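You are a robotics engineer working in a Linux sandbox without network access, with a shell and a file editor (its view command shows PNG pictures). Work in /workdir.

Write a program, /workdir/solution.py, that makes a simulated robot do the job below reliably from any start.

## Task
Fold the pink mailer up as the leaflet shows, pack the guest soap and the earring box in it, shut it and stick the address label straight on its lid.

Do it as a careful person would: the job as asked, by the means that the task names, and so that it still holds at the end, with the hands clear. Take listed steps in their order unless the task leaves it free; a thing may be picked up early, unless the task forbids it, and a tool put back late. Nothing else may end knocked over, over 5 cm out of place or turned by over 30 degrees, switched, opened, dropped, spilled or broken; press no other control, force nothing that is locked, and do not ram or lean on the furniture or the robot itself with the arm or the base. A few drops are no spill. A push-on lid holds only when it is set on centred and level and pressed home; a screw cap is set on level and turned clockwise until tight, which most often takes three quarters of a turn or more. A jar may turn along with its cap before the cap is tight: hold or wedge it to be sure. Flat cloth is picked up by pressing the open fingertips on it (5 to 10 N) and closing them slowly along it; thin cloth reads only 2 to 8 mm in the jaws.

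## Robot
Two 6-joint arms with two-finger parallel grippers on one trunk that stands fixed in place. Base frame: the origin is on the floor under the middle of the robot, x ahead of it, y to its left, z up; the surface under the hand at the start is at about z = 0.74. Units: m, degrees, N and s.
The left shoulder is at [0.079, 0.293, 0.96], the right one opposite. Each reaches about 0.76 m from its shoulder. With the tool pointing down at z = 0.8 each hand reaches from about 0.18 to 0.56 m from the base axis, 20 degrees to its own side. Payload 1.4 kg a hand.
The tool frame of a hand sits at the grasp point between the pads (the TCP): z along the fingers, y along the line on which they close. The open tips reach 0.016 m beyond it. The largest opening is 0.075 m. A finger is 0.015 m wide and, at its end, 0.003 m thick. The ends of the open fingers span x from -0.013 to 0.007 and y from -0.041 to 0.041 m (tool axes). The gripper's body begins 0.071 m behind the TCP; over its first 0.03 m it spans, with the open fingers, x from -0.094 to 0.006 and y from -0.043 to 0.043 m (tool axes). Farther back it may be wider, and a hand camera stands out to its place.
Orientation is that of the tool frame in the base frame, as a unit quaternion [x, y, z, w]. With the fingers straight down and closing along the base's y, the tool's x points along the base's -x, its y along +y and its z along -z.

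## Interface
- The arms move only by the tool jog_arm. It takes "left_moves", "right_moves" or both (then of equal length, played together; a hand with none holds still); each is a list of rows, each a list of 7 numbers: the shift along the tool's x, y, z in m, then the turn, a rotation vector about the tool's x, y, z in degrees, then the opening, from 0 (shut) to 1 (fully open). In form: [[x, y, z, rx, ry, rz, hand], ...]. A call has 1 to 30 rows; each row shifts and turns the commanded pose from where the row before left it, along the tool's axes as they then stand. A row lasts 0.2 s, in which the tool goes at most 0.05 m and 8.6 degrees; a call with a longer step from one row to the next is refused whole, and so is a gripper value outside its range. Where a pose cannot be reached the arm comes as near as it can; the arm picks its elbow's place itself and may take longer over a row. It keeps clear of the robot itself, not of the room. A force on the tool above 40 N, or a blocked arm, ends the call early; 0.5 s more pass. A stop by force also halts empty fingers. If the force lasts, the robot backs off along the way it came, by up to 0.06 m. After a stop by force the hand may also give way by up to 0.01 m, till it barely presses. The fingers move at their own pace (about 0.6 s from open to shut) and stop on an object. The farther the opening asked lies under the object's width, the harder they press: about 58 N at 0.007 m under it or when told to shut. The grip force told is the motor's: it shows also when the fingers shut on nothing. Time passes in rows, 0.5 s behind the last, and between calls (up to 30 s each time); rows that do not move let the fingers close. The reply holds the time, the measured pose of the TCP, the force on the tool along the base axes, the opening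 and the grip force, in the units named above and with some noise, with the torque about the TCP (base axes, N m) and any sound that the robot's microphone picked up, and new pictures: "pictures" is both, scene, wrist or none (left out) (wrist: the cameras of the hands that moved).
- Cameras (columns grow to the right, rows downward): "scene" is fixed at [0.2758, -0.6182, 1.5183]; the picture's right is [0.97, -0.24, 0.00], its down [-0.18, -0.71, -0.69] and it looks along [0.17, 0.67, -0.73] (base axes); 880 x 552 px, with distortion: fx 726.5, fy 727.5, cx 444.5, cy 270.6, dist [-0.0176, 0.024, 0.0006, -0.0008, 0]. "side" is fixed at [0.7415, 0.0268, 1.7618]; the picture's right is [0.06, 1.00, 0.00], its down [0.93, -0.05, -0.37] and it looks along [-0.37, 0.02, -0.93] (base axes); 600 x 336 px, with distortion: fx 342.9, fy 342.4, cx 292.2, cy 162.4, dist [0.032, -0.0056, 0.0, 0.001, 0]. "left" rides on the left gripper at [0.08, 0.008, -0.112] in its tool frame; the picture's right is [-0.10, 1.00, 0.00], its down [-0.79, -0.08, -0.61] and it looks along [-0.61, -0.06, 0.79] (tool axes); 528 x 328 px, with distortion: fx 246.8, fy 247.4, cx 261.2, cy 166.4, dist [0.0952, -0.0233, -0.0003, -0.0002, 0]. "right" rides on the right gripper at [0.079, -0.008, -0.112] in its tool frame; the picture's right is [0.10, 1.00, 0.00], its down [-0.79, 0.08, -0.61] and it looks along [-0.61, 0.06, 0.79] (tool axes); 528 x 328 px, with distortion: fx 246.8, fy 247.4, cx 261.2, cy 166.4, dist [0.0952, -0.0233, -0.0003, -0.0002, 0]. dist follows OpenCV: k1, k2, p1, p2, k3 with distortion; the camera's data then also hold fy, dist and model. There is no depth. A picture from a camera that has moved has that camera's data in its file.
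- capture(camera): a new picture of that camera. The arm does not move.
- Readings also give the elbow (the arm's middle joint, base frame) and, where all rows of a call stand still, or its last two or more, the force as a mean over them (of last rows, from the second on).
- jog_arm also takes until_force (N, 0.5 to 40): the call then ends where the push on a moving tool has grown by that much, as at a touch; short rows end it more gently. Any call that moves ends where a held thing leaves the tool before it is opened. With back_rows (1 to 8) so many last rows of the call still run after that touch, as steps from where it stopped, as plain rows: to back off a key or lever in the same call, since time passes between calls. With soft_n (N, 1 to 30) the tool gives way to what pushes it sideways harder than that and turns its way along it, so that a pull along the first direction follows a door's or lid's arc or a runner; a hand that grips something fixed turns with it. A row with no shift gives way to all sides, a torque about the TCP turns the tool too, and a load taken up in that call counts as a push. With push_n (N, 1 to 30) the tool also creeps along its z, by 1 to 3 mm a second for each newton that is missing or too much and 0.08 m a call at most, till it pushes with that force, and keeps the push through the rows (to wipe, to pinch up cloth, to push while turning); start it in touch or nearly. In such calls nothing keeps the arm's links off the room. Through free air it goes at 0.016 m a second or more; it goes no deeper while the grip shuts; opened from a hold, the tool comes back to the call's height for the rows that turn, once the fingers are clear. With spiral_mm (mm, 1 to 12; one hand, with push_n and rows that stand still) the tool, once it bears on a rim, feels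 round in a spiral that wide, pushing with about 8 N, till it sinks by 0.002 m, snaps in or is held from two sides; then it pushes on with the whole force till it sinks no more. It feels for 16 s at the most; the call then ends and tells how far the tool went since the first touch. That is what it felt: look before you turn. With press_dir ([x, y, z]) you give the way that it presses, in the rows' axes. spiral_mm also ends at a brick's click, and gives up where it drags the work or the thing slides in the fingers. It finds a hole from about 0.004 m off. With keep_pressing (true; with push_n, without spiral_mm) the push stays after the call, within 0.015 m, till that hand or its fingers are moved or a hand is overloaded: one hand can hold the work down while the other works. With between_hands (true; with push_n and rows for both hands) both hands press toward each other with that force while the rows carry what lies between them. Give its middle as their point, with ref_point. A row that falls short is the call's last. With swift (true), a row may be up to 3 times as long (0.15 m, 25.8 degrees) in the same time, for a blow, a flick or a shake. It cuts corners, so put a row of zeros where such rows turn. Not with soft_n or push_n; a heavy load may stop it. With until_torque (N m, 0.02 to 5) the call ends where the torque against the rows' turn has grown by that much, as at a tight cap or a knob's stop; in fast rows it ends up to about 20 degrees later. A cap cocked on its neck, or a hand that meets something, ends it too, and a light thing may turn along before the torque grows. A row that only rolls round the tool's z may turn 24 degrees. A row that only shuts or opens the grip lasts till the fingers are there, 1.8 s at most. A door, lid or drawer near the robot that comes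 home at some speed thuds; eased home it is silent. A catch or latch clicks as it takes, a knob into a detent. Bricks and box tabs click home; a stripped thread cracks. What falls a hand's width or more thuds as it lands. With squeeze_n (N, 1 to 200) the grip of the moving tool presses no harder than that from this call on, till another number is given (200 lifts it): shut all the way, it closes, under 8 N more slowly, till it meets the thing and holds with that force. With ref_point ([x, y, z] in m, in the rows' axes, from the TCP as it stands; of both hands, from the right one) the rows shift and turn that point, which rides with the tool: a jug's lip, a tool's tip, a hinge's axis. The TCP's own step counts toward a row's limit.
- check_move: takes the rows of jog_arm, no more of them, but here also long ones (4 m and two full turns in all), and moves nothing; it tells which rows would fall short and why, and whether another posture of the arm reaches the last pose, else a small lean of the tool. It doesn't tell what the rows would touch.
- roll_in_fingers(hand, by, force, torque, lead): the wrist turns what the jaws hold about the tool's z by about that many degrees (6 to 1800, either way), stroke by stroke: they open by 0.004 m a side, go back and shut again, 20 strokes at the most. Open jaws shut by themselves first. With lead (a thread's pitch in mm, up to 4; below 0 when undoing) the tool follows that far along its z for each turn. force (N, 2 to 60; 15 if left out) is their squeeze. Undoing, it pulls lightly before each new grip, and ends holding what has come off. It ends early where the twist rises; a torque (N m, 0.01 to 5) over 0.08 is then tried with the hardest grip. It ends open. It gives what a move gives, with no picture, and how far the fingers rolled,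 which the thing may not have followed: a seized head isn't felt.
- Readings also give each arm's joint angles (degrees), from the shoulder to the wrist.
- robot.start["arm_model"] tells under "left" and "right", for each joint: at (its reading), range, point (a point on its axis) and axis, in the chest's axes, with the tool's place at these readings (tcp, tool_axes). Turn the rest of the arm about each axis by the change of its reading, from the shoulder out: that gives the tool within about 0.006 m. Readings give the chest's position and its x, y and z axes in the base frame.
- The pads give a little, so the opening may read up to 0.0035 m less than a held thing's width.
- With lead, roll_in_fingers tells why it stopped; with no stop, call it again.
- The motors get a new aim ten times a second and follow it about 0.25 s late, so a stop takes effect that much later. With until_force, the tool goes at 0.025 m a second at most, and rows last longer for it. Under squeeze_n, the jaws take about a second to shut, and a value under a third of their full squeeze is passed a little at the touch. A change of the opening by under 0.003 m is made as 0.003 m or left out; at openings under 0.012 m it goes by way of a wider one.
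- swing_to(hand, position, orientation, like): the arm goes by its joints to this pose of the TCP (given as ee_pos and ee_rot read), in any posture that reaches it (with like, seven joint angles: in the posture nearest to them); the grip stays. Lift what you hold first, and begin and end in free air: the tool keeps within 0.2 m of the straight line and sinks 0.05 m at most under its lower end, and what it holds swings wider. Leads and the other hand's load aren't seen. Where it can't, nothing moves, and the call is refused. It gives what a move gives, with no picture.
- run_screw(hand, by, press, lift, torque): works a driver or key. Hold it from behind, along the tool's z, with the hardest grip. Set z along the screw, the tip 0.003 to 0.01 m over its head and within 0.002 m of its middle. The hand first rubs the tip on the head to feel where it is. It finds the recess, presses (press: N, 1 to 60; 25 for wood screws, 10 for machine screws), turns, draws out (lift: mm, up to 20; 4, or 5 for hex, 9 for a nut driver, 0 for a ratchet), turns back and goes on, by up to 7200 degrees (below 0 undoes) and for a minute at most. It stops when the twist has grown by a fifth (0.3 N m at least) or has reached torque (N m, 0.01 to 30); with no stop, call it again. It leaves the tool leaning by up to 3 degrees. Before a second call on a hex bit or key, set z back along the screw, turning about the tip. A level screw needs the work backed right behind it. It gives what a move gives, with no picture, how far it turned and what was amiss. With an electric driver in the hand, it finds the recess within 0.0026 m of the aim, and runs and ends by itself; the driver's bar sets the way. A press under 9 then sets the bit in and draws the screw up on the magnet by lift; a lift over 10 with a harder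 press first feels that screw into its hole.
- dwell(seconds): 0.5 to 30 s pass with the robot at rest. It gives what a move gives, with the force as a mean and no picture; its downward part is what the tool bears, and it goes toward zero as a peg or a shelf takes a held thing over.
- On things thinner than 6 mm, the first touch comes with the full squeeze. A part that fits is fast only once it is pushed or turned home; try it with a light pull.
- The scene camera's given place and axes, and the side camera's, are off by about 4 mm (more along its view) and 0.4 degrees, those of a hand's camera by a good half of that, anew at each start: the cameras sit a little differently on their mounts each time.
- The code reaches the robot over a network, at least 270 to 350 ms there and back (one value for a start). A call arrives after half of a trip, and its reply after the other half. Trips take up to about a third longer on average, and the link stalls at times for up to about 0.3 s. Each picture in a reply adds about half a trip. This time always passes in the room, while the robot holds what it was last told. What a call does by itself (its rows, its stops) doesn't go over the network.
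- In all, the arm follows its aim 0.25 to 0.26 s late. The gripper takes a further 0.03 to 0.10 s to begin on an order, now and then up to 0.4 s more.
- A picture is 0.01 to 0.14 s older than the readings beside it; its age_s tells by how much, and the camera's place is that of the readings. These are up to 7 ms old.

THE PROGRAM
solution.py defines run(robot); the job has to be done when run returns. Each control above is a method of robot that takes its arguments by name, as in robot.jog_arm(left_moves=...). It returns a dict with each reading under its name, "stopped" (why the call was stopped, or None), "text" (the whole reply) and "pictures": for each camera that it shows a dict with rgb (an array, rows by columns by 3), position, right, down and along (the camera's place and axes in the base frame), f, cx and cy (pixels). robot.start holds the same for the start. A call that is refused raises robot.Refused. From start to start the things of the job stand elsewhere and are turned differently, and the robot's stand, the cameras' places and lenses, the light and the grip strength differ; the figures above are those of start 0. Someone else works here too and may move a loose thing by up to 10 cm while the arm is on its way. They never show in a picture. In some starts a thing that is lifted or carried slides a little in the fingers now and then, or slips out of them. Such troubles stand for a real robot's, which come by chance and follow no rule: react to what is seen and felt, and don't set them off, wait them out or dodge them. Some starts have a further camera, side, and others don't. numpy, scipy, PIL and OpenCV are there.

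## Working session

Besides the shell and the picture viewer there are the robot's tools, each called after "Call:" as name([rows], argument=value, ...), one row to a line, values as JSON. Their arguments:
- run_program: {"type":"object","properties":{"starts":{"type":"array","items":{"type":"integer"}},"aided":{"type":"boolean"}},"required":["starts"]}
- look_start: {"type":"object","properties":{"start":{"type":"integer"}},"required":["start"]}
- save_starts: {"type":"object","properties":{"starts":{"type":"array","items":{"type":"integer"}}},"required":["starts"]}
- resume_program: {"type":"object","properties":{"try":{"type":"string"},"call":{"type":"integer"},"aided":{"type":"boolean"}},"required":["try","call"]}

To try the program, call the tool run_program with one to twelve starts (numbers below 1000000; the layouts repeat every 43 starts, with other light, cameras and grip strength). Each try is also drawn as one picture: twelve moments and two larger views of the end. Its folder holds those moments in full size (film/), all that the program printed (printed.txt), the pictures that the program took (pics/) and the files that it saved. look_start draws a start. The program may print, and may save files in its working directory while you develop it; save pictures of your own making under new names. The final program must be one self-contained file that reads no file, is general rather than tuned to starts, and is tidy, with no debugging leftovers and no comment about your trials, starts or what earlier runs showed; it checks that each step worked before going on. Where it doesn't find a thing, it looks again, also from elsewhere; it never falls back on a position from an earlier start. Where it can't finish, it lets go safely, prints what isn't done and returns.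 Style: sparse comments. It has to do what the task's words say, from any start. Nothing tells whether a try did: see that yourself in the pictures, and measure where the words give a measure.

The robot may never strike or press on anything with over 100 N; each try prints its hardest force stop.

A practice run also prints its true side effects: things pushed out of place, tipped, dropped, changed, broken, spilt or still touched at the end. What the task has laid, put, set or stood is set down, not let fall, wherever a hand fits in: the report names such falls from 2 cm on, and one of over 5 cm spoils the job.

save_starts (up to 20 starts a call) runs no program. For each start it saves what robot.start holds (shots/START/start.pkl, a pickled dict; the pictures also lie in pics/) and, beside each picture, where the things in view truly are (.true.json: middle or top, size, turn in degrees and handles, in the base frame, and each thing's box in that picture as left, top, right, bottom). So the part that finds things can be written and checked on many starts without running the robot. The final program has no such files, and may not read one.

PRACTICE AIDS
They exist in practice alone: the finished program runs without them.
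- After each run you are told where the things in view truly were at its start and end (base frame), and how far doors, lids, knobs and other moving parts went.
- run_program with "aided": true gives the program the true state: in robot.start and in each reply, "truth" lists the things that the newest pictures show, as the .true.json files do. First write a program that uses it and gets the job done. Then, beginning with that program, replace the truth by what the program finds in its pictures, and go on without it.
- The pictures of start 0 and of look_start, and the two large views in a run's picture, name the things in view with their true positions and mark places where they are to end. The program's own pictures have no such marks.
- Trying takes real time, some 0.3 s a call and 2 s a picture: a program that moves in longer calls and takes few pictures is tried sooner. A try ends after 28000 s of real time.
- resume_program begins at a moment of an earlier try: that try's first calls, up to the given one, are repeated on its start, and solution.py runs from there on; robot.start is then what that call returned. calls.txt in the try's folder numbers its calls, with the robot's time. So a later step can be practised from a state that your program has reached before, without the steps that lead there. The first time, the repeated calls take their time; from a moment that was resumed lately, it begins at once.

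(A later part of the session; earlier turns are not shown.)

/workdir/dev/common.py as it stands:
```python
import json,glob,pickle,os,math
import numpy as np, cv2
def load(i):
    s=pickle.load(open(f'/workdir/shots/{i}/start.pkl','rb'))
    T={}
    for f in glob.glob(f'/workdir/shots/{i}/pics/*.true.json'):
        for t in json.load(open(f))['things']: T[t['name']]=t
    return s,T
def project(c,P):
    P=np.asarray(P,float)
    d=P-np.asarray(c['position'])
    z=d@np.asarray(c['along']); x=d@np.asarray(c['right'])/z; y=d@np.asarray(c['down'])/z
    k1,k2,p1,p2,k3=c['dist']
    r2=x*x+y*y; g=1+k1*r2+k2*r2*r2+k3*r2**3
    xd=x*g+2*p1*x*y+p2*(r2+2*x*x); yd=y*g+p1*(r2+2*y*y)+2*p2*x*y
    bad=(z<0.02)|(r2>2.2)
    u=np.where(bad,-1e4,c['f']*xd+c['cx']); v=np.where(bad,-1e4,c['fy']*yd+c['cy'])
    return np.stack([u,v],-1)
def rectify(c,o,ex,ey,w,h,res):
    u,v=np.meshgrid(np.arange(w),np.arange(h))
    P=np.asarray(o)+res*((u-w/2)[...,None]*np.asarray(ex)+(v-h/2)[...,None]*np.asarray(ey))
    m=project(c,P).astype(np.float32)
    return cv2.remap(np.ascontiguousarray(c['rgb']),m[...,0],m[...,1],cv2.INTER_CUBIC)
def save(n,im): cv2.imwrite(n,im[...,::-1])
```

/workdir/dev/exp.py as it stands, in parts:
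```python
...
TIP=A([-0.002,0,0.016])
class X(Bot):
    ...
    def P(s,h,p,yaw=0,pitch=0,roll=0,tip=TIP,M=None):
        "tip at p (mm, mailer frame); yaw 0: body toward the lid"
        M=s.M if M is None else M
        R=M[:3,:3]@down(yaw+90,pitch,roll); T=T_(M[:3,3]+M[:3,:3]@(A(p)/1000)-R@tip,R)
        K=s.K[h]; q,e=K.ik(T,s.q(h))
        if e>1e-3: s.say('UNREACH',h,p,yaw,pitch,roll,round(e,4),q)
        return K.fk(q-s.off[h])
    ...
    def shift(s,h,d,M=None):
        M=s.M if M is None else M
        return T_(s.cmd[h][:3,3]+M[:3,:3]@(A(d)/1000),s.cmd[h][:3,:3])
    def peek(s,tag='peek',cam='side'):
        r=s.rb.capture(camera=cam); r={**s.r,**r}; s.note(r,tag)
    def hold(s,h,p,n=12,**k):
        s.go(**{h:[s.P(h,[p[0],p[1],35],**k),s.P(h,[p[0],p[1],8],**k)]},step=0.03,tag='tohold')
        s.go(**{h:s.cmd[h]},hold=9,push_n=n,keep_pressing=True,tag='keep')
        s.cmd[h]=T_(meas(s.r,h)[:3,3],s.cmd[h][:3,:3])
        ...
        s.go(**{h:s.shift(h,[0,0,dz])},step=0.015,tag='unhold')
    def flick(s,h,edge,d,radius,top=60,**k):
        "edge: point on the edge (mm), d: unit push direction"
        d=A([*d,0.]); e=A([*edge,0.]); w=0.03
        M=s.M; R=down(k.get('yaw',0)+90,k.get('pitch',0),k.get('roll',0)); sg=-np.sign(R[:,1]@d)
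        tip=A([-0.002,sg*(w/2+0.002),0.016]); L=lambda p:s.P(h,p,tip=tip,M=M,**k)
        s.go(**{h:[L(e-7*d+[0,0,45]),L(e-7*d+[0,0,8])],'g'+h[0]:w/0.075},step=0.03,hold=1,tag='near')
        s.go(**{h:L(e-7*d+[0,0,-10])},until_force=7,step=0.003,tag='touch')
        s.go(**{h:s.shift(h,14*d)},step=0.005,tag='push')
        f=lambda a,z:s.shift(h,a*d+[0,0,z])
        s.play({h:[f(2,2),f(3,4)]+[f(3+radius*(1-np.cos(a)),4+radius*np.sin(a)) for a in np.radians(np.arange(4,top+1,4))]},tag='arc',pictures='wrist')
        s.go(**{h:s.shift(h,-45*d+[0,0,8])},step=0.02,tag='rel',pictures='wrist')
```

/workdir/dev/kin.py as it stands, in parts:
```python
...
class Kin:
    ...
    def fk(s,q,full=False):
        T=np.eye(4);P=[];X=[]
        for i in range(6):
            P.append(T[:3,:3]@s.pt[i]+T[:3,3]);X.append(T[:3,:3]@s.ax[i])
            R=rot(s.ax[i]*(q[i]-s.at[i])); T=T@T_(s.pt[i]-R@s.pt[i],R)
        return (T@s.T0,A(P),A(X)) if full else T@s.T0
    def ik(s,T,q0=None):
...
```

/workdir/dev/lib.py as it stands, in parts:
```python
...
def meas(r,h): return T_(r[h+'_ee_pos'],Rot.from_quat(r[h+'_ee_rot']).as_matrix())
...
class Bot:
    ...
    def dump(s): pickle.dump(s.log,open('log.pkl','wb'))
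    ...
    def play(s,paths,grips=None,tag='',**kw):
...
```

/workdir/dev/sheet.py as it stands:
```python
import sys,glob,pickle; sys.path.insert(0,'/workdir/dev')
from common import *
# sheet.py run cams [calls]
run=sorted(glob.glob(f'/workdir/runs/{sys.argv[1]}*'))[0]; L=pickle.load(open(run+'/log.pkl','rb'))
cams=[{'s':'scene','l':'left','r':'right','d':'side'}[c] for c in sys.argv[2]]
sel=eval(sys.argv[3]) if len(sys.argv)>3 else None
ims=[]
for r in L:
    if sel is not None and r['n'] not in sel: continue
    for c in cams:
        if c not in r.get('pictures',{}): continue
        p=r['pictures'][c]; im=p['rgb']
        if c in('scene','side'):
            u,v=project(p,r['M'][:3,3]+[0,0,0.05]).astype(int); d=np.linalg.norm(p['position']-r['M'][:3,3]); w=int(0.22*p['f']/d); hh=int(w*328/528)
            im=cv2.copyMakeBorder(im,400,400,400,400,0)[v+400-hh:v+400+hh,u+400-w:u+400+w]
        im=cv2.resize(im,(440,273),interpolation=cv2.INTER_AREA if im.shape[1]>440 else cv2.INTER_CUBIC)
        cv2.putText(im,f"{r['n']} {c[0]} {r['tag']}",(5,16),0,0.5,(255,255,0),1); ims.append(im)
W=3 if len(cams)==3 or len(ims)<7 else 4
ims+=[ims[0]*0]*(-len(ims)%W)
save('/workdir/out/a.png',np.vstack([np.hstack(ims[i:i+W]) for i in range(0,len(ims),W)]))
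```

View /workdir/start0/pics/000_scene.png

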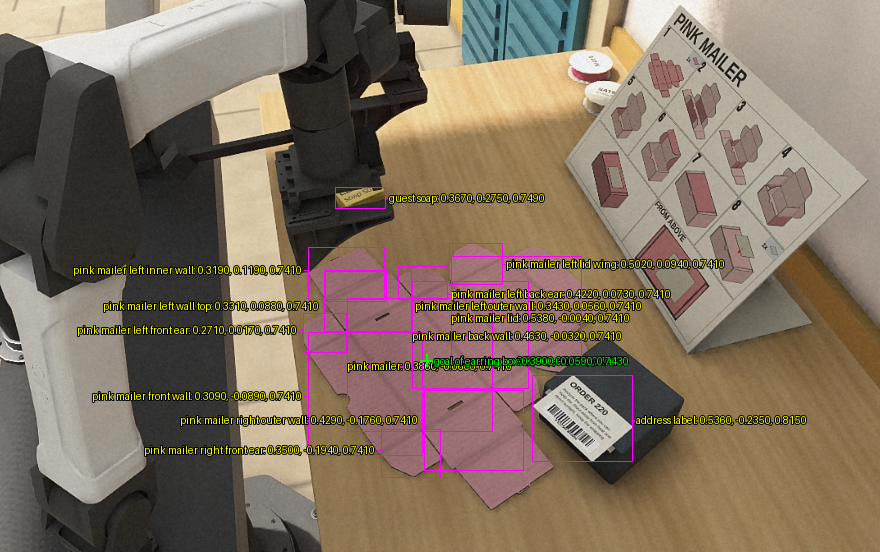

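```bash
cd /workdir; ls out pics; cat shots/20/pics/*scene.true.json | python -c "
import json,sys
d=json.load(sys.stdin)
for t in d['things']: print({k:v for k,v in t.items() if k!='box'})
print([k for k in d])
"; cat runs/016_start20/log.txt | cut -c1-250
```

```text
out:
a.png
a20.png
a4.png
avg.npy
blank0.png
blank20.png
blank22.png
blank23.png
blank26.png
blank4.png
blank5.png
g0.png
g12.png
g16.png
g4.png
g8.png
leaf.png
top0.png
top1.png
top2.png
wfit.pkl

pics:
{'name': 'pink mailer', 'centre': [0.438, 0.045, 0.741], 'size': [0.186, 0.103, 0.003], 'yaw': -86.0, 'tilt': 0, 'foot_top_z': [0.74, 0.743]}
{'name': 'guest soap', 'centre': [0.679, 0.22, 0.749], 'size': [0.07, 0.045, 0.018], 'yaw': 51.0, 'tilt': 0, 'foot_top_z': [0.74, 0.758]}
{'name': 'pink mailer inside', 'top': [0.442, 0.046, 0.743], 'size': [0.142, 0.076], 'yaw': -86.0}
{'name': 'earring box', 'centre': [0.375, 0.306, 0.749], 'size': [0.05, 0.05, 0.018], 'yaw': -77.0, 'tilt': 0, 'foot_top_z': [0.74, 0.758]}
{'name': 'address label', 'centre': [0.61, -0.24, 0.815], 'size': [0.09, 0.066, 0.0], 'yaw': -64.0, 'tilt': 0, 'foot_top_z': [0.815, 0.816]}
{'name': 'pink mailer right front ear', 'centre': [0.365, -0.073, 0.741], 'handles': [[0.37, -0.089, 0.741]], 'moves': 'turns', 'axis': [-1.0, -0.07, 0.0], 'pivot': [0.361, -0.05, 0.741], 'now': -0.0, 'shut_open': [90.0, 0.0]}
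{'name': 'pink mailer front wall', 'centre': [0.356, 0.04, 0.741], 'moves': 'turns', 'axis': [-0.07, 1.0, 0.0], 'pivot': [0.386, 0.042, 0.741], 'now': 0.0, 'shut_open': [90.0, 0.0]}
{'name': 'pink mailer left front ear', 'centre': [0.349, 0.152, 0.741], 'handles': [[0.352, 0.169, 0.741]], 'moves': 'turns', 'axis': [1.0, 0.07, 0.0], 'pivot': [0.349, 0.129, 0.741], 'now': -0.0, 'shut_open': [90.0, 0.0]}
{'name': 'pink mailer left inner wall', 'centre': [0.424, 0.236, 0.741], 'handles': [[0.422, 0.258, 0.741]], 'moves': 'turns', 'axis': [1.0, 0.07, 0.0], 'pivot': [0.426, 0.206, 0.741], 'now': -0.0, 'shut_open': [90.0, 0.0]}
{'name': 'pink mailer left wall top', 'centre': [0.426, 0.203, 0.741], 'moves': 'turns', 'axis': [1.0, 0.07, 0.0], 'pivot': [0.427, 0.199, 0.741], 'now': -0.0, 'shut_open': [90.0, 0.0]}
{'name': 'pink mailer left outer wall', 'centre': [0.429, 0.169, 0.741], 'moves': 'turns', 'axis': [1.0, 0.07, 0.0], 'pivot': [0.431, 0.138, 0.741], 'now': -0.0, 'shut_open': [90.0, 0.0]}
{'name': 'pink mailer right outer wall', 'centre': [0.446, -0.078, 0.741], 'moves': 'turns', 'axis': [-1.0, -0.07, 0.0], 'pivot': [0.444, -0.048, 0.741], 'now': -0.0, 'shut_open': [90.0, 0.0]}
{'name': 'pink mailer right wall top', 'centre': [0.449, -0.112, 0.741], 'moves': 'turns', 'axis': [-1.0, -0.07, 0.0], 'pivot': [0.449, -0.109, 0.741], 'now': -0.0, 'shut_open': [90.0, 0.0]}
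{'name': 'pink mailer right inner wall', 'centre': [0.451, -0.145, 0.741], 'handles': [[0.453, -0.167, 0.741]], 'moves': 'turns', 'axis': [-1.0, -0.07, 0.0], 'pivot': [0.449, -0.115, 0.741], 'now': -0.0, 'shut_open': [90.0, 0.0]}
{'name': 'pink mailer left back ear', 'centre': [0.51, 0.163, 0.741], 'handles': [[0.505, 0.18, 0.741]], 'moves': 'turns', 'axis': [1.0, 0.07, 0.0], 'pivot': [0.514, 0.141, 0.741], 'now': 0.0, 'shut_open': [90.0, 0.0]}
{'name': 'pink mailer right back ear', 'centre': [0.526, -0.061, 0.741], 'handles': [[0.523, -0.078, 0.741]], 'moves': 'turns', 'axis': [-1.0, -0.07, 0.0], 'pivot': [0.527, -0.038, 0.741], 'now': 0.0, 'shut_open': [90.0, 0.0]}
['time_s', 'things']
1  l [ -62.  -126.3   92.5] F[-3.1 -4.4  1.2] w30.4 r [127.8  20.9  89.1] F[ 2.4 -4.7 -0.4] w0.0 
2 tohold l [ -61.5 -125.2   91.7] F[-2.5 -1.4  0.4] w30.4 r [127.5  18.1   9.7] F[1.1 0.2 1.4] w0.0 
3 keep l [ -61.4 -125.1   91.6] F[-1.8 -2.   0.5] w30.4 r [124.6  19.3   2.2] F[ 3.7 -1.  11.4] w0.0 
4 near l [ -60.3 -103.5    5.9] F[ 0.6 -0.1  2. ] w30.4 r [124.4  19.2   2.2] F[ 4.5  1.1 12.5] w0.0 
STOP touch stopped in row 4 (left hand): the force on the tool changed by as much as was asked; the comman
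5 touch l [ -59.9 -103.4    4.5] F[-0.1 -1.3  2.4] w30.4 r [124.4  19.3   2.2] F[ 4.3 -0.2 13.6] w0.0 
6 push l [-60.2 -92.3   4.5] F[-2.6 -4.2  2.6] w30.4 r [124.4  19.3   2.2] F[ 3.5  0.4 13.5] w0.0 
7 arc l [-57.9 -56.4  60.3] F[-3.8 -5.   0.1] w30.4 r [125.3  19.2   2.2] F[ 4.1  1.2 13.1] w0.0 M[0.438, 0.046, 0.742] -86.0 t0 
8 rel l [ -61.1 -102.6   66.3] F[ 3.4  3.5 -0.9] w30.4 r [125.3  19.2   2.2] F[ 4.8  0.6 12.8] w0.0 M[0.438, 0.046, 0.742] -86.0 t0 
UNREACH left [-50, -130, 40] -90 0 -45 0.0242 [ 33.2  67.   59.1  88.   64.7 -61.8]
UNREACH left [-50, -125, 8] -90 0 -50 0.069 [ 32.   79.7  43.7  88.   63.2 -65. ]
STOP low stopped in row 8 (left hand): the force on the tool passed its limit at 72 N (the readings are 
9 low l [-28.6 -96.5  -0.6] F[4.1 5.2 5.9] w0.0 r [124.   24.    3.9] F[-0.8  0.6  1.4] w0.0 M[0.437, 0.044, 0.741] -86.0 t0 
UNREACH left [-50, np.float64(-99.03286729959538), np.float64(8.180308846083141)] -90 0 -50 0.1823 [ 30.5  88.5  22.   88.   64.3 -66.1]
UNREACH left [-50, np.float64(-87.87306695894642), np.float64(22.499999999999996)] -90 0 -50 0.1992 [ 29.7  84.1  22.   88.   64.8 -66.7]
UNREACH left [-50, np.float64(-70.5), np.float64(34.40896534380867)] -90 0 -45 0.1884 [ 29.3  81.7  22.   88.   67.1 -65. ]
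UNREACH left [-50, np.float64(-51.5), np.float64(37.5)] -90 0 -35 0.1105 [ 29.6  86.5  11.   88.   71.5 -61.4]
STOP 90 stopped in row 5 (left hand): the force on the tool passed its limit at 43 N (the readings are 
10 90 l [-26.2 -91.4  -0.8] F[0.1 0.6 5.6] w0.0 r [118.8  16.1   4.1] F[1.3 1.  1. ] w0.0 M[0.447, 0.037, 0.741] -86.0 t0 
UNREACH left [-50, np.float64(-32.50000000000001), np.float64(34.408965343808674)] -90 0 -25 0.0257 [ 30.3  74.7  33.7  88.   76.2 -58.3]
11 160 l [-55.5 -19.9  13. ] F[ 3.1  5.6 -1.4] w0.0 r [118.6  16.1   4.1] F[0.6 1.2 0.8] w0.0 M[0.447, 0.037, 0.741] -86.0 t0 
12 180 l [-52.6 -13.6  -1.2] F[-4.2 -5.8  4.8] w0.0 r [118.5  16.1   4.1] F[0.5 1.1 1.6] w0.0 M[0.447, 0.037, 0.741] -86.0 t0 
13 rel l [-52.5 -94.9  75. ] F[ 2.5  5.1 -0.3] w0.0 r [118.4  15.9   4.1] F[0.6 1.  0.6] w0.0 M[0.447, 0.037, 0.741] -86.0 t0 
258.7342793941498
```

View /workdir/out/leaf.png

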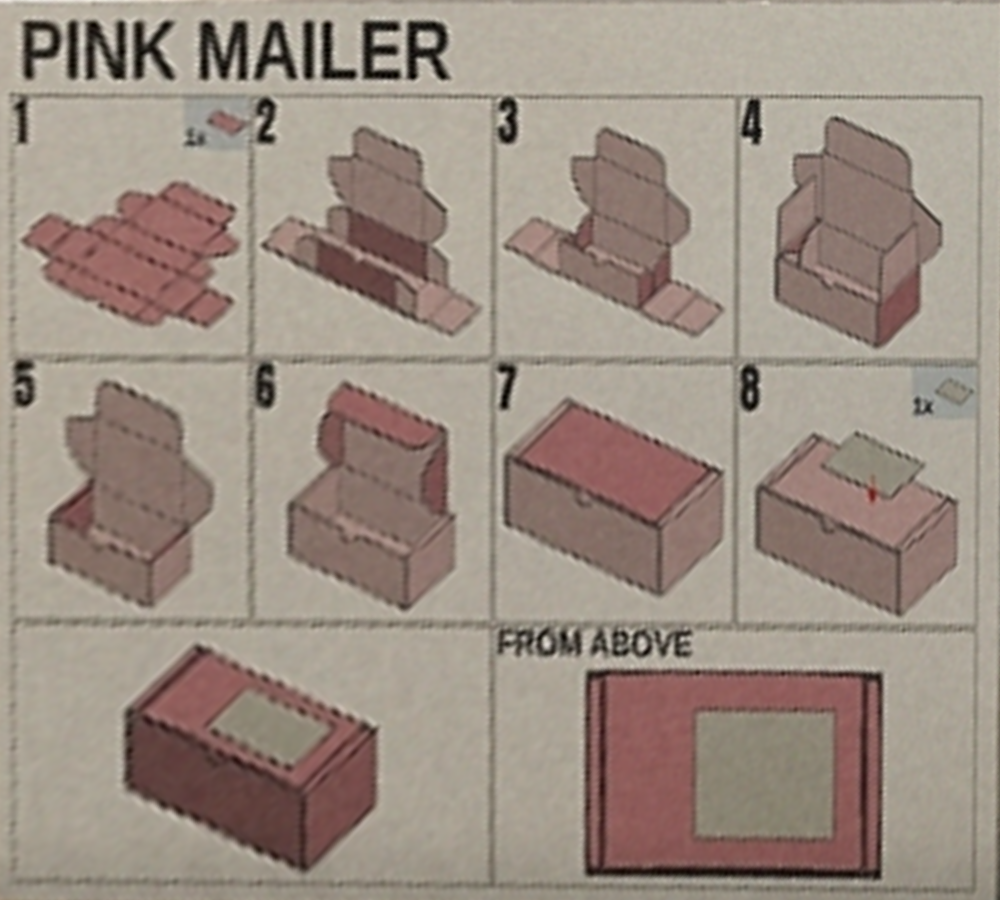

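View /workdir/out/top0.png

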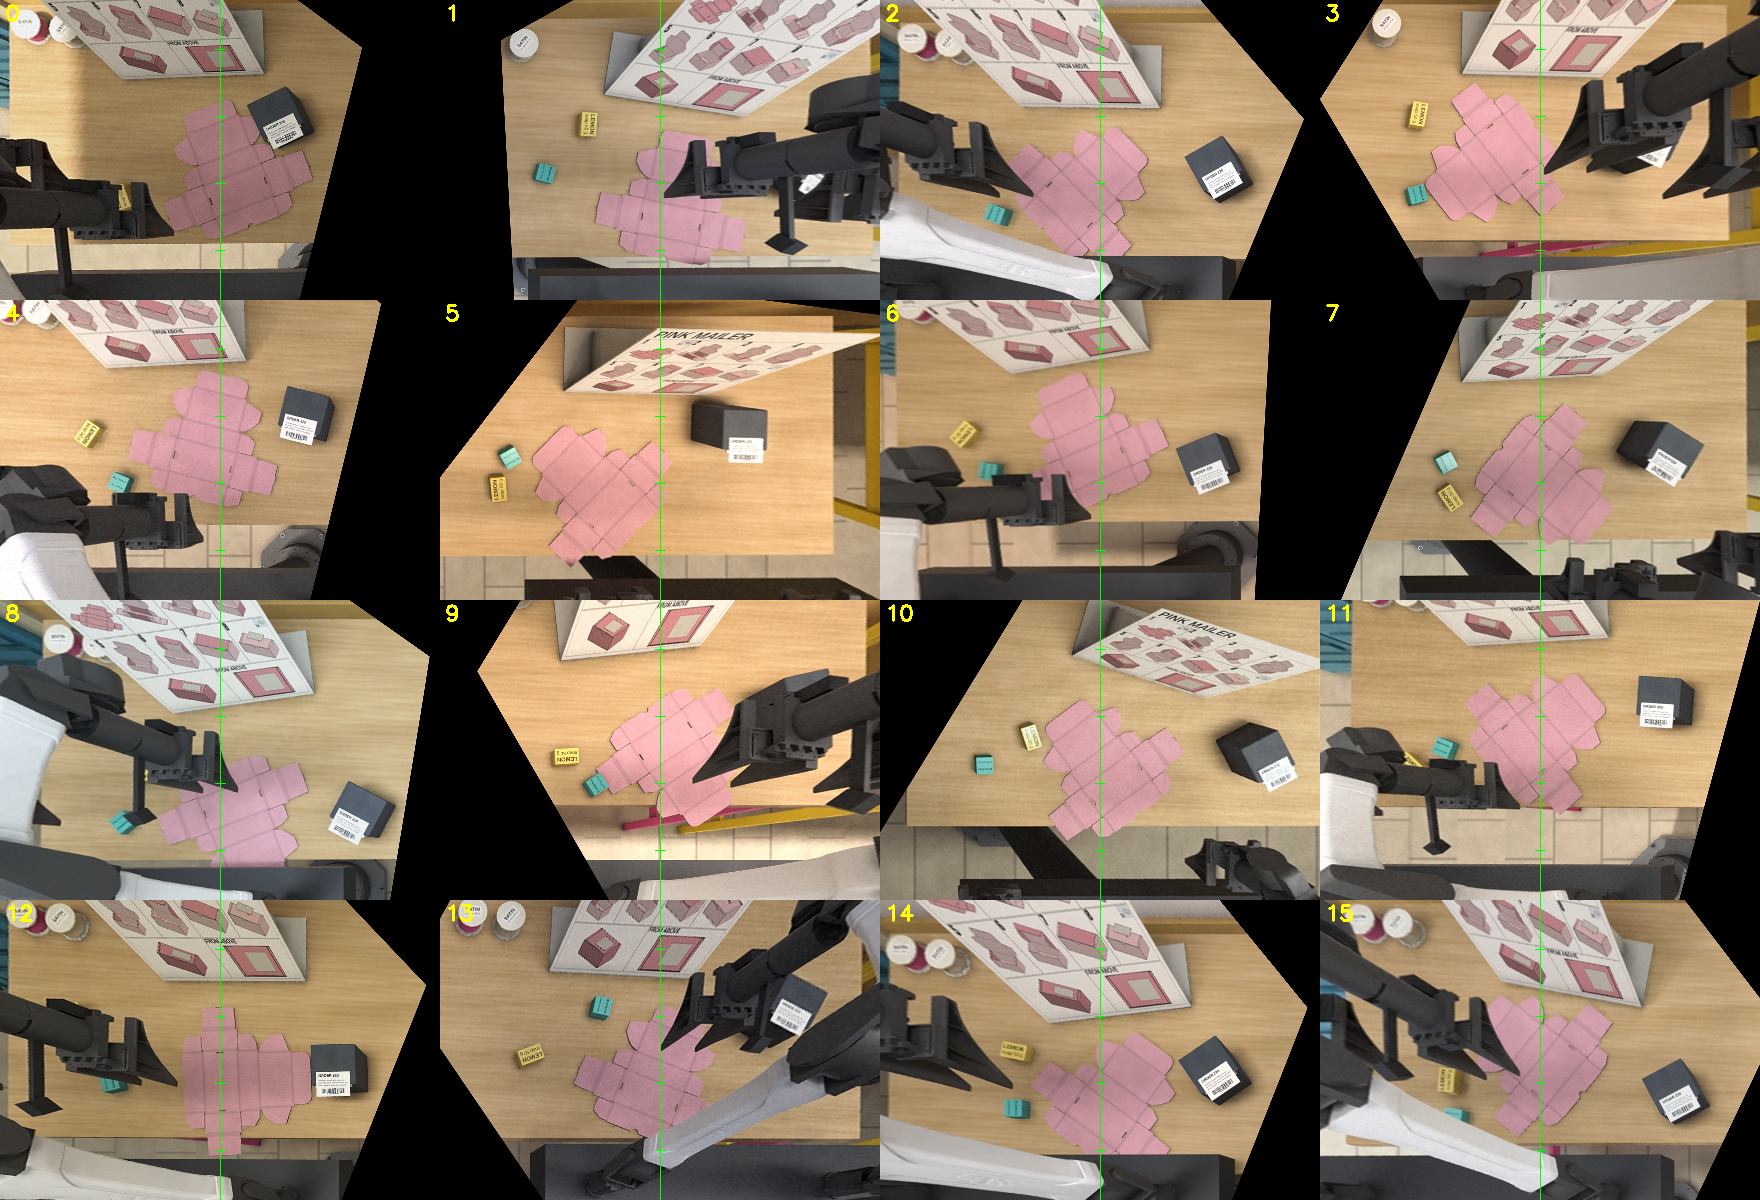

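```bash
cd /workdir; cat dev/geom.py; python - <<'E'
import sys; sys.path.insert(0,'dev')
from common import *
s,T=load(20)
import pprint; pprint.pprint(s['arm_model']['left'],width=200)
im=np.load('out/avg.npy'); save('out/a.png',cv2.resize(im,None,fx=0.5,fy=0.5,interpolation=cv2.INTER_AREA))
E
```

```text
import sys; sys.path.insert(0,'/workdir/dev')
from common import *
from collections import defaultdict
D=defaultdict(lambda: defaultdict(list))
acc=[]
for i in range(43):
    s,T=load(i)
    m=T['pink mailer']; 
    ax=None
    for n in ['pink mailer back wall','pink mailer lid']:
        if n in T: ax=T[n]['axis']
    yaw=np.radians(m['yaw']); 
    ex=np.array([np.cos(yaw),np.sin(yaw),0]); ey=np.array([-ex[1],ex[0],0]); R=np.stack([ex,ey,[0,0,1]],1); c=np.array(m['centre'])
    for n,t in T.items():
        if 'mailer' not in n: continue
        for k in ('centre','pivot','top'):
            if k in t: D[n][k].append(R.T@(np.array(t[k])-c))
        if 'handles' in t: D[n]['h'].append(R.T@(np.array(t['handles'][0])-c))
        if 'axis' in t: D[n]['axis'].append(R.T@np.array(t['axis'])/1000); D[n]['so'].append(np.array(t['shut_open']+[t['now']])/1000)
        if 'size' in t and len(t['size'])==2: D[n]['size'].append(np.array(t['size']))
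    acc.append((i,rectify(s['pictures']['scene'],c+[0,0,0.0015]+0.08*ey,ex,-ey,1000,1000,0.0005)))
for n in sorted(D):
    print(n)
    for k,v in D[n].items(): print('   ',k,len(v),np.round(np.mean(v,0)*1000,1),np.round(np.std(v,0)*1000,1))
for i,im in acc:
    if i in (0,20,22,23,5,26,4): save(f'out/blank{i}.png',im)
{'at': [15.62, 12.55, 0.0, 87.96, 78.99, 90.32, 15.05],
 'axis': [[0.0, 0.0, -1.0], [0.2693, 0.9631, 0.0], [0.0, 0.0, 0.0], [0.2693, 0.9631, 0.0], [0.2693, 0.9631, 0.0], [0.963, -0.2693, 0.0087], [-0.0099, -0.003, 0.9999]],
 'point': [[0.06, 0.3, -0.0409], [0.0793, 0.2946, 0.0], [0.0793, 0.2946, 0.0], [0.1345, 0.2791, 0.2577], [0.377, 0.2113, 0.272], [0.4157, 0.2005, 0.1983], [0.378, 0.2113, 0.1627]],
 'range': [[-148.0, 173.0], [-88.0, 118.0], [0.0, 0.0], [2.0, 175.0], [-88.0, 88.0], [2.0, 178.0], [-118.0, 118.0]],
 'slides': [False, False, False, False, False, False, False],
 'tcp': [0.3353, 0.2121, 0.0313],
 'tool_axes': [[-0.9999, 0.01, -0.0098], [0.01, 0.9999, 0.0031], [0.0099, 0.003, -0.9999]]}
```

View /workdir/out/a.png

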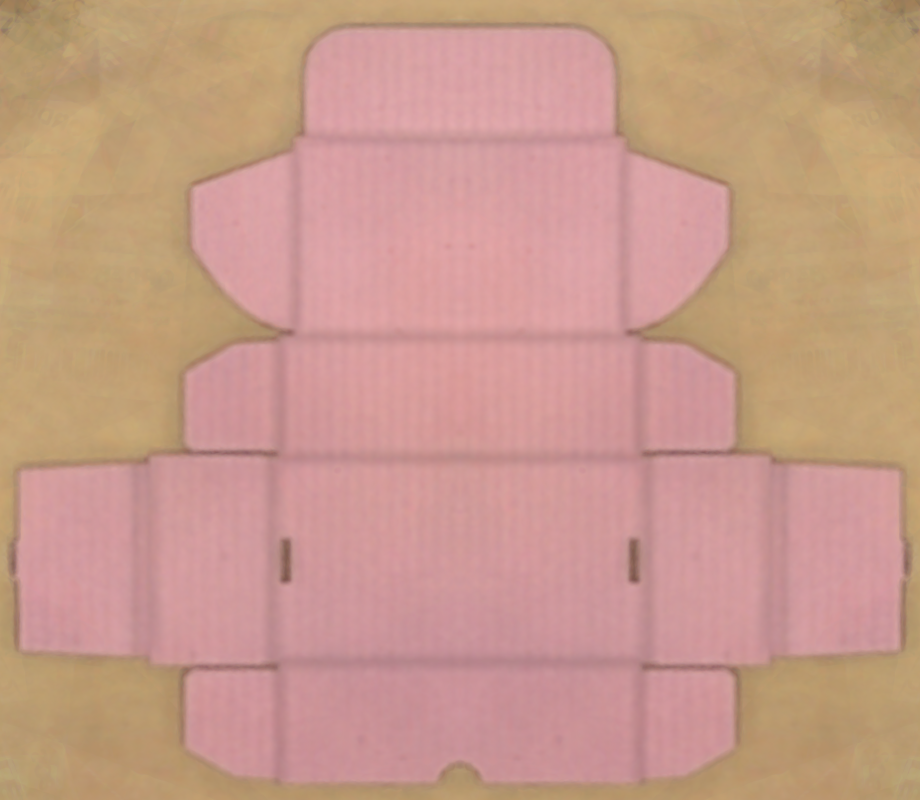

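```bash
cd /workdir
python - <<'E'
import re
s=open('dev/exp.py').read()
s=s.replace("if e>1e-3: s.say('UNREACH',h,p,yaw,pitch,roll,round(e,4),q)","if e>1e-3: s.dump(); raise Exception(f'UNREACH {h} {p} {yaw} {pitch} {roll} {e:.4f} {q}')")
i=s.index("    def flick(")
s=s[:i]+'''    def Q(s,h,p,point,body,tip=TIP,M=None):
        "fingers along point, body side toward body (mailer axes)"
        M=s.M if M is None else M
        z=A(point,float); z/=np.linalg.norm(z); x=-A(body,float); x-=z*(x@z); x/=np.linalg.norm(x)
        R=M[:3,:3]@np.c_[x,np.cross(z,x),z]; T=T_(M[:3,3]+M[:3,:3]@(A(p)/1000)-R@tip,R)
        K=s.K[h]; q,e=K.ik(T,s.q(h))
        if e>1e-3: s.dump(); raise Exception(f'UNREACH {h} {p} {point} {body} {e:.4f} {q}')
        return K.fk(q-s.off[h])
    def ftip(s,point,body,side,w,x=-0.002):
        "inner tip edge of the finger lying toward side"
        y=np.cross(A(point,float),-A(body,float)); return A([x,np.sign(y@A(side,float))*w/2,0.016])
    def overfold(s,h,c,d,L,body,tilt=15,w=0.036,end=185,tag='of',lift=40):
        d=A([*d,0.]); c=A([*c,0.]); Z=A([0,0,1.]); pt=d*np.sin(np.radians(tilt))-Z*np.cos(np.radians(tilt)); body=[*body,0]; M=s.M
        tip=s.ftip(pt,body,-d,w); F=lambda u,z:s.Q(h,c-u*d+z*Z,pt,body,tip,M)
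        pol=lambda a,r:F(r*np.cos(np.radians(a)),1.5+r*np.sin(np.radians(a)))
        s.go(**{h:[F(L+6,45),F(L+6,8)],'g'+h[0]:w/0.075},step=0.03,hold=1,tag='near')
        s.go(**{h:F(L+6,-10)},until_force=7,step=0.003,tag='touch')
        f=lambda a,z:s.shift(h,a*d+z*Z,M)
        path=[f(5,0),f(10,0),f(13,0),f(13,0),f(15,2),f(16,4)]+[f(16+L*(1-np.cos(a)),4+L*np.sin(a)) for a in np.radians(np.arange(4,lift+1,4))]
        r=0.68*L; path+=[pol(60,0.75*L),pol(75,r),pol(90,r)]
        s.play({h:path},tag=tag+'90'); s.peek()
        if end<=90: return
        s.play({h:[pol(a,r) for a in range(102,163,12)]},tag=tag+'162')
        s.go(**{h:pol(end,r)},until_force=8,step=0.003,tag=tag+'press'); s.peek()
        s.play({h:[pol(a,r+(170-a)*0.1) for a in range(165,70,-12)]+[pol(72,L+15)]},tag=tag+'rel'); s.peek()
class Fake:
    "offline stand-in: arms follow the rows exactly"
    class Refused(Exception): pass
    def __init__(s,start,resume=None):
        st,T=common.load(start); s.start=dict(st); s.K={h:Kin(st['arm_model'][h]) for h in H}; s.t=0
        if resume:
            L=pickle.load(open(glob.glob(f'/workdir/runs/{resume[0]}*/log.pkl')[0],'rb')); s.start=[e for e in L if e['n']==resume[1]][0]
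        s.r=dict(s.start,truth=[],pictures={},stopped=None); s.T={h:meas(s.r,h) for h in H}
        if resume: s.T=dict(s.start['cmd'])
    def jog_arm(s,**k):
        r=dict(s.r)
        for h in H:
            rows=k.get(h+'_moves',[]); assert len(rows)<=30
            q=A(r[h+'_joint angles'])[J]
            for row in rows:
                assert np.linalg.norm(row[:3])<=0.05 and np.linalg.norm(row[3:6])<=8.6,row
                s.T[h]=s.T[h]@T_(row[:3],rot(row[3:6])); q,e=s.K[h].ik(s.T[h],q); r[h+'_width']=row[6]*0.075
                if e>2e-3: print('SHORT',h,round(e,4),q)
            r[h+'_joint angles']=np.insert(q,2,0); r[h+'_ee_pos']=s.T[h][:3,3]; r[h+'_ee_rot']=Rot.from_matrix(s.T[h][:3,:3]).as_quat()
        s.t+=0.2*max(len(k.get(h+'_moves',[])) for h in H)+0.9; s.r=r; return r
    def capture(s,camera): return {}
'''
open('dev/exp.py','w').write(s)
E
cat > dev/dry.py <<'E'
import sys,os; sys.path.insert(0,'/workdir/dev'); sys.path.insert(0,'/workdir')
os.makedirs('/tmp/dry',exist_ok=True); os.chdir('/tmp/dry')
import solution, exp
f=exp.Fake(20,getattr(solution,'RES',None)); solution.run(f); print('ok, sim time',round(f.t))
E
cat > solution.py <<'E'
import sys,time; sys.path.insert(0,'/workdir/dev')
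from exp import *
RES=None
def ear(b,h,sx,tilt=25,w=0.036,z=32):
    t=np.radians(tilt); pt=[-sx*np.sin(t),0,-np.cos(t)]; body=[sx,0,0]; M=b.M
    tip=b.ftip(pt,body,[0,1,0],w,0.007)
    F=lambda x,y,zz=z:b.Q(h,[sx*(90+x),-51.5+y,zz],pt,body,tip,M)
    b.go(**{h:[F(30,-16,90),F(30,-16)],'g'+h[0]:w/0.075},step=0.03,tag='behind'); b.peek()
    b.go(**{h:[F(30,0),F(26,15),F(16,25),F(0,30),F(-15,28),F(-28,22)]},step=0.008,tag='sweep',pictures='wrist'); b.peek()
    tip=A([0.007,0,0.016]); T=b.Q(h,[sx*62,-50,z],pt,body,tip,M)
    b.go(**{h:T,'g'+h[0]:0.04},hold=4,tag='pinch',pictures='wrist'); b.peek()
    tip=b.ftip(pt,body,[0,1,0],w,0.007)
    b.go(**{h:F(-28,22),'g'+h[0]:w/0.075},hold=3,tag='open')
    b.go(**{h:[F(-15,28),F(0,30),F(10,30),F(15,30,90)]},step=0.01,tag='back',pictures='wrist'); b.peek()
def run(robot):
    t=time.time()
    b=X(robot,20,RES); P=b.P
    b.go(left=P('left',[-30,-125,90],yaw=-90,roll=15),right=P('right',[10,110,90],pitch=20,roll=25),gl=0.48,gr=0)
    b.hold('right',[10,110],pitch=20,roll=25)
    b.overfold('left',[-30,-51.5],[0,1],60.4,[1,0])
    b.go(left=P('left',[-130,-70,100],yaw=0,roll=0),tag='turn')
    ear(b,'left',-1)
    b.dump(); b.say(time.time()-t)
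E
python dev/dry.py
```

```text
ok, sim time 41
```

Call:
run_program(starts=[20], aided=true)

```text
start 20: the program crashed; ended at 24 s after 13 calls; force stops 0; side effects: order mailer back is still touched; picture: runs/017_start20/film.png
truly, at the start (base frame, m): pink mailer middle [0.438, 0.045, 0.741], turned -86.0 degrees; guest soap middle [0.679, 0.22, 0.749], turned 51.0 degrees; pink mailer inside top [0.442, 0.046, 0.743], turned -86.0 degrees; earring box middle [0.375, 0.306, 0.749], turned -77.0 degrees; address label middle [0.61, -0.24, 0.815], turned -64.0 degrees; pink mailer right front ear middle [0.365, -0.073, 0.741], turned to -0.0 degrees (shut 90.0, open 0.0); pink mailer front wall middle [0.356, 0.04, 0.741], turned to 0.0 degrees (shut 90.0, open 0.0); pink mailer left front ear middle [0.349, 0.152, 0.741], turned to -0.0 degrees (shut 90.0, open 0.0); pink mailer left inner wall middle [0.424, 0.236, 0.741], turned to -0.0 degrees (shut 90.0, open 0.0); pink mailer left wall top middle [0.426, 0.203, 0.741], turned to -0.0 degrees (shut 90.0, open 0.0); pink mailer left outer wall middle [0.429, 0.169, 0.741], turned to -0.0 degrees (shut 90.0, open 0.0); pink mailer right outer wall middle [0.446, -0.078, 0.741], turned to -0.0 degrees (shut 90.0, open 0.0); pink mailer right wall top middle [0.449, -0.112, 0.741], turned to -0.0 degrees (shut 90.0, open 0.0); pink mailer right inner wall middle [0.451, -0.145, 0.741], turned to -0.0 degrees (shut 90.0, open 0.0); pink mailer left back ear middle [0.51, 0.163, 0.741], turned to 0.0 degrees (shut 90.0, open 0.0); pink mailer right back ear middle [0.526, -0.061, 0.741], turned to 0.0 degrees (shut 90.0, open 0.0)
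truly, at the end (base frame, m): pink mailer middle [0.449, 0.057, 0.742], turned -85.0 degrees; guest soap middle [0.679, 0.22, 0.749], turned 51.0 degrees; pink mailer inside top [0.453, 0.057, 0.743], turned -85.0 degrees; earring box middle [0.375, 0.306, 0.749], turned -77.0 degrees; address label middle [0.61, -0.24, 0.815], turned -64.0 degrees; pink mailer back wall middle [0.531, 0.064, 0.741], turned to -0.0 degrees (shut 90.0, open 0.0); pink mailer lid middle [0.611, 0.07, 0.742], turned to 0.1 degrees (shut 90.0, open 0.0); pink mailer front wall middle [0.368, 0.05, 0.742], turned to 0.3 degrees (shut 90.0, open 0.0); pink mailer right back ear middle [0.538, -0.049, 0.742], turned to 0.0 degrees (shut 90.0, open 0.0); pink mailer left outer wall middle [0.439, 0.181, 0.742], turned to 0.1 degrees (shut 90.0, open 0.0); pink mailer right lid wing middle [0.619, -0.034, 0.742], turned to 0.0 degrees (shut 90.0, open 0.0); pink mailer left front ear middle [0.36, 0.163, 0.742], turned to 0.0 degrees (shut 90.0, open 0.0); pink mailer left back ear middle [0.52, 0.176, 0.742], turned to 0.0 degrees (shut 90.0, open 0.0); pink mailer left wall top middle [0.436, 0.214, 0.742], turned to -0.0 degrees (shut 90.0, open 0.0); pink mailer right outer wall middle [0.459, -0.067, 0.742], turned to 0.0 degrees (shut 90.0, open 0.0); pink mailer left lid wing middle [0.602, 0.174, 0.742], turned to 0.0 degrees (shut 90.0, open 0.0)
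truly, parts that move: pink mailer right front ear turns from 90 (shut) to 0 (open) degrees: -0 at the start, -0 to -0 on the way, -0 at the end; pink mailer front wall turns from 90 (shut) to 0 (open) degrees: 0 at the start, 0 to 0.3 on the way, 0.3 at the end; pink mailer left front ear turns from 90 (shut) to 0 (open) degrees: -0 at the start, -0 to -0 on the way, 0 at the end; pink mailer left inner wall turns from 90 (shut) to 0 (open) degrees: -0 at the start, -0 to -0 on the way, -0 at the end; pink mailer left wall top turns from 90 (shut) to 0 (open) degrees: -0 at the start, -0 to -0 on the way, -0 at the end; pink mailer left outer wall turns from 90 (shut) to 0 (open) degrees: -0 at the start, -0 to 0.1 on the way, 0.1 at the end; pink mailer right outer wall turns from 90 (shut) to 0 (open) degrees: -0 at the start, -0 to -0 on the way, 0 at the end; pink mailer right wall top turns from 90 (shut) to 0 (open) degrees: -0 at the start, -0 to -0 on the way, -0 at the end
Traceback (most recent call last):
  File "solution.py", line 22, in run
    ear(b,'left',-1)
    ~~~^^^^^^^^^^^^^
  File "solution.py", line 8, in ear
    b.go(**{h:[F(30,-16,90),F(30,-16)],'g'+h[0]:w/0.075},step=0.03,tag='behind'); b.peek()
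               ~^^^^^^^^^^^
  File "solution.py", line 7, in <lambda>
    F=lambda x,y,zz=z:b.Q(h,[sx*(90+x),-51.5+y,zz],pt,body,tip,M)
                      ~~~^^^^^^^^^^^^^^^^^^^^^^^^^^^^^^^^^^^^^^^^
  File "/workdir/dev/exp.py", line 57, in Q
    if e>1e-3: s.dump(); raise Exception(f'UNREACH {h} {p} {point} {body} {e:.4f} {q}')
                         ^^^^^^^^^^^^^^^^^^^^^^^^^^^^^^^^^^^^^^^^^^^^^^^^^^^^^^^^^^^^^^
Exception: UNREACH left [-120, -67.5, 90] [np.float64(0.42261826174069944), 0, np.float64(-0.9063077870366499)] [-1, 0, 0] 0.4945 [   8.1   -7.   153.2   29.2   66.  -118. ]
```

```bash
cd /workdir; cut -c1-220 runs/017*/log.txt; python dev/sheet.py 017 dl
```

```text
1  l [ -30.  -128.2   90.8] F[-1.3 -2.2  2.2] w35.9 r [ 13.8 107.7  89.7] F[ 4.6 -7.3 -0.2] w0.0 
2 tohold l [ -28.3 -127.4   90.5] F[-1.1  0.1  0.9] w35.9 r [ 14.4 106.8   8.6] F[-1.   0.3  2.7] w0.0 
3 keep l [ -23.3 -135.6   90.4] F[-0.5 -0.7  1. ] w35.9 r [ 10.6 109.6   6. ] F[ 5.  -8.1  9.9] w0.0 
4 near l [ -31.  -101.3   14. ] F[-0.4 -0.1  1.7] w35.9 r [ 10.5 109.8   5.9] F[ 6.4 -8.7 13.2] w0.0 
STOP touch stopped in row 6 (left hand): the force on the tool changed by as much as was asked; the comman
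5 touch l [ -29.8 -100.4    4.4] F[-2.1 -1.6  1.3] w35.9 r [ 10.4 109.9   5.8] F[ 5.9 -6.4 13.6] w0.0 
6 of90 l [-27.5 -35.5  45.4] F[-2.5 -4.   0.7] w35.9 r [ 10.9 109.8   5.8] F[ 5.3 -8.6 13.2] w0.0 
7 peek l [-27.5 -35.5  45.4] F[-2.5 -4.   0.7] w35.9 r [ 10.9 109.8   5.8] F[ 5.3 -8.6 13.2] w0.0 M[0.449, 0.057, 0.742] -85.0 t0 
8 of162 l [-30.7  -1.4  20.7] F[-3.1 -3.5  1.6] w35.9 r [ 10.9 109.8   5.8] F[ 5.3 -6.5 13. ] w0.0 
9 ofpress l [-30.1   0.6   7.3] F[-3.3 -4.3  1.7] w35.9 r [ 10.8 109.8   5.9] F[ 5.2 -7.4 13.7] w0.0 
10 peek l [-30.1   0.6   7.3] F[-3.3 -4.3  1.7] w35.9 r [ 10.8 109.8   5.9] F[ 5.2 -7.4 13.7] w0.0 M[0.449, 0.057, 0.742] -85.0 t0 
11 ofrel l [-28.1   2.4   8.5] F[-0.9 -2.4  1.4] w35.9 r [ 10.8 109.8   5.9] F[ 5.8 -5.4 13.8] w0.0 
12 peek l [-28.1   2.4   8.5] F[-0.9 -2.4  1.4] w35.9 r [ 10.8 109.8   5.9] F[ 5.8 -5.4 13.8] w0.0 M[0.449, 0.057, 0.742] -85.0 t0 
13 turn l [-28.2   2.4   8.5] F[-0.5 -1.3  0.2] w35.9 r [ 10.8 109.7   5.9] F[ 5.2 -6.7 13.4] w0.0 
```

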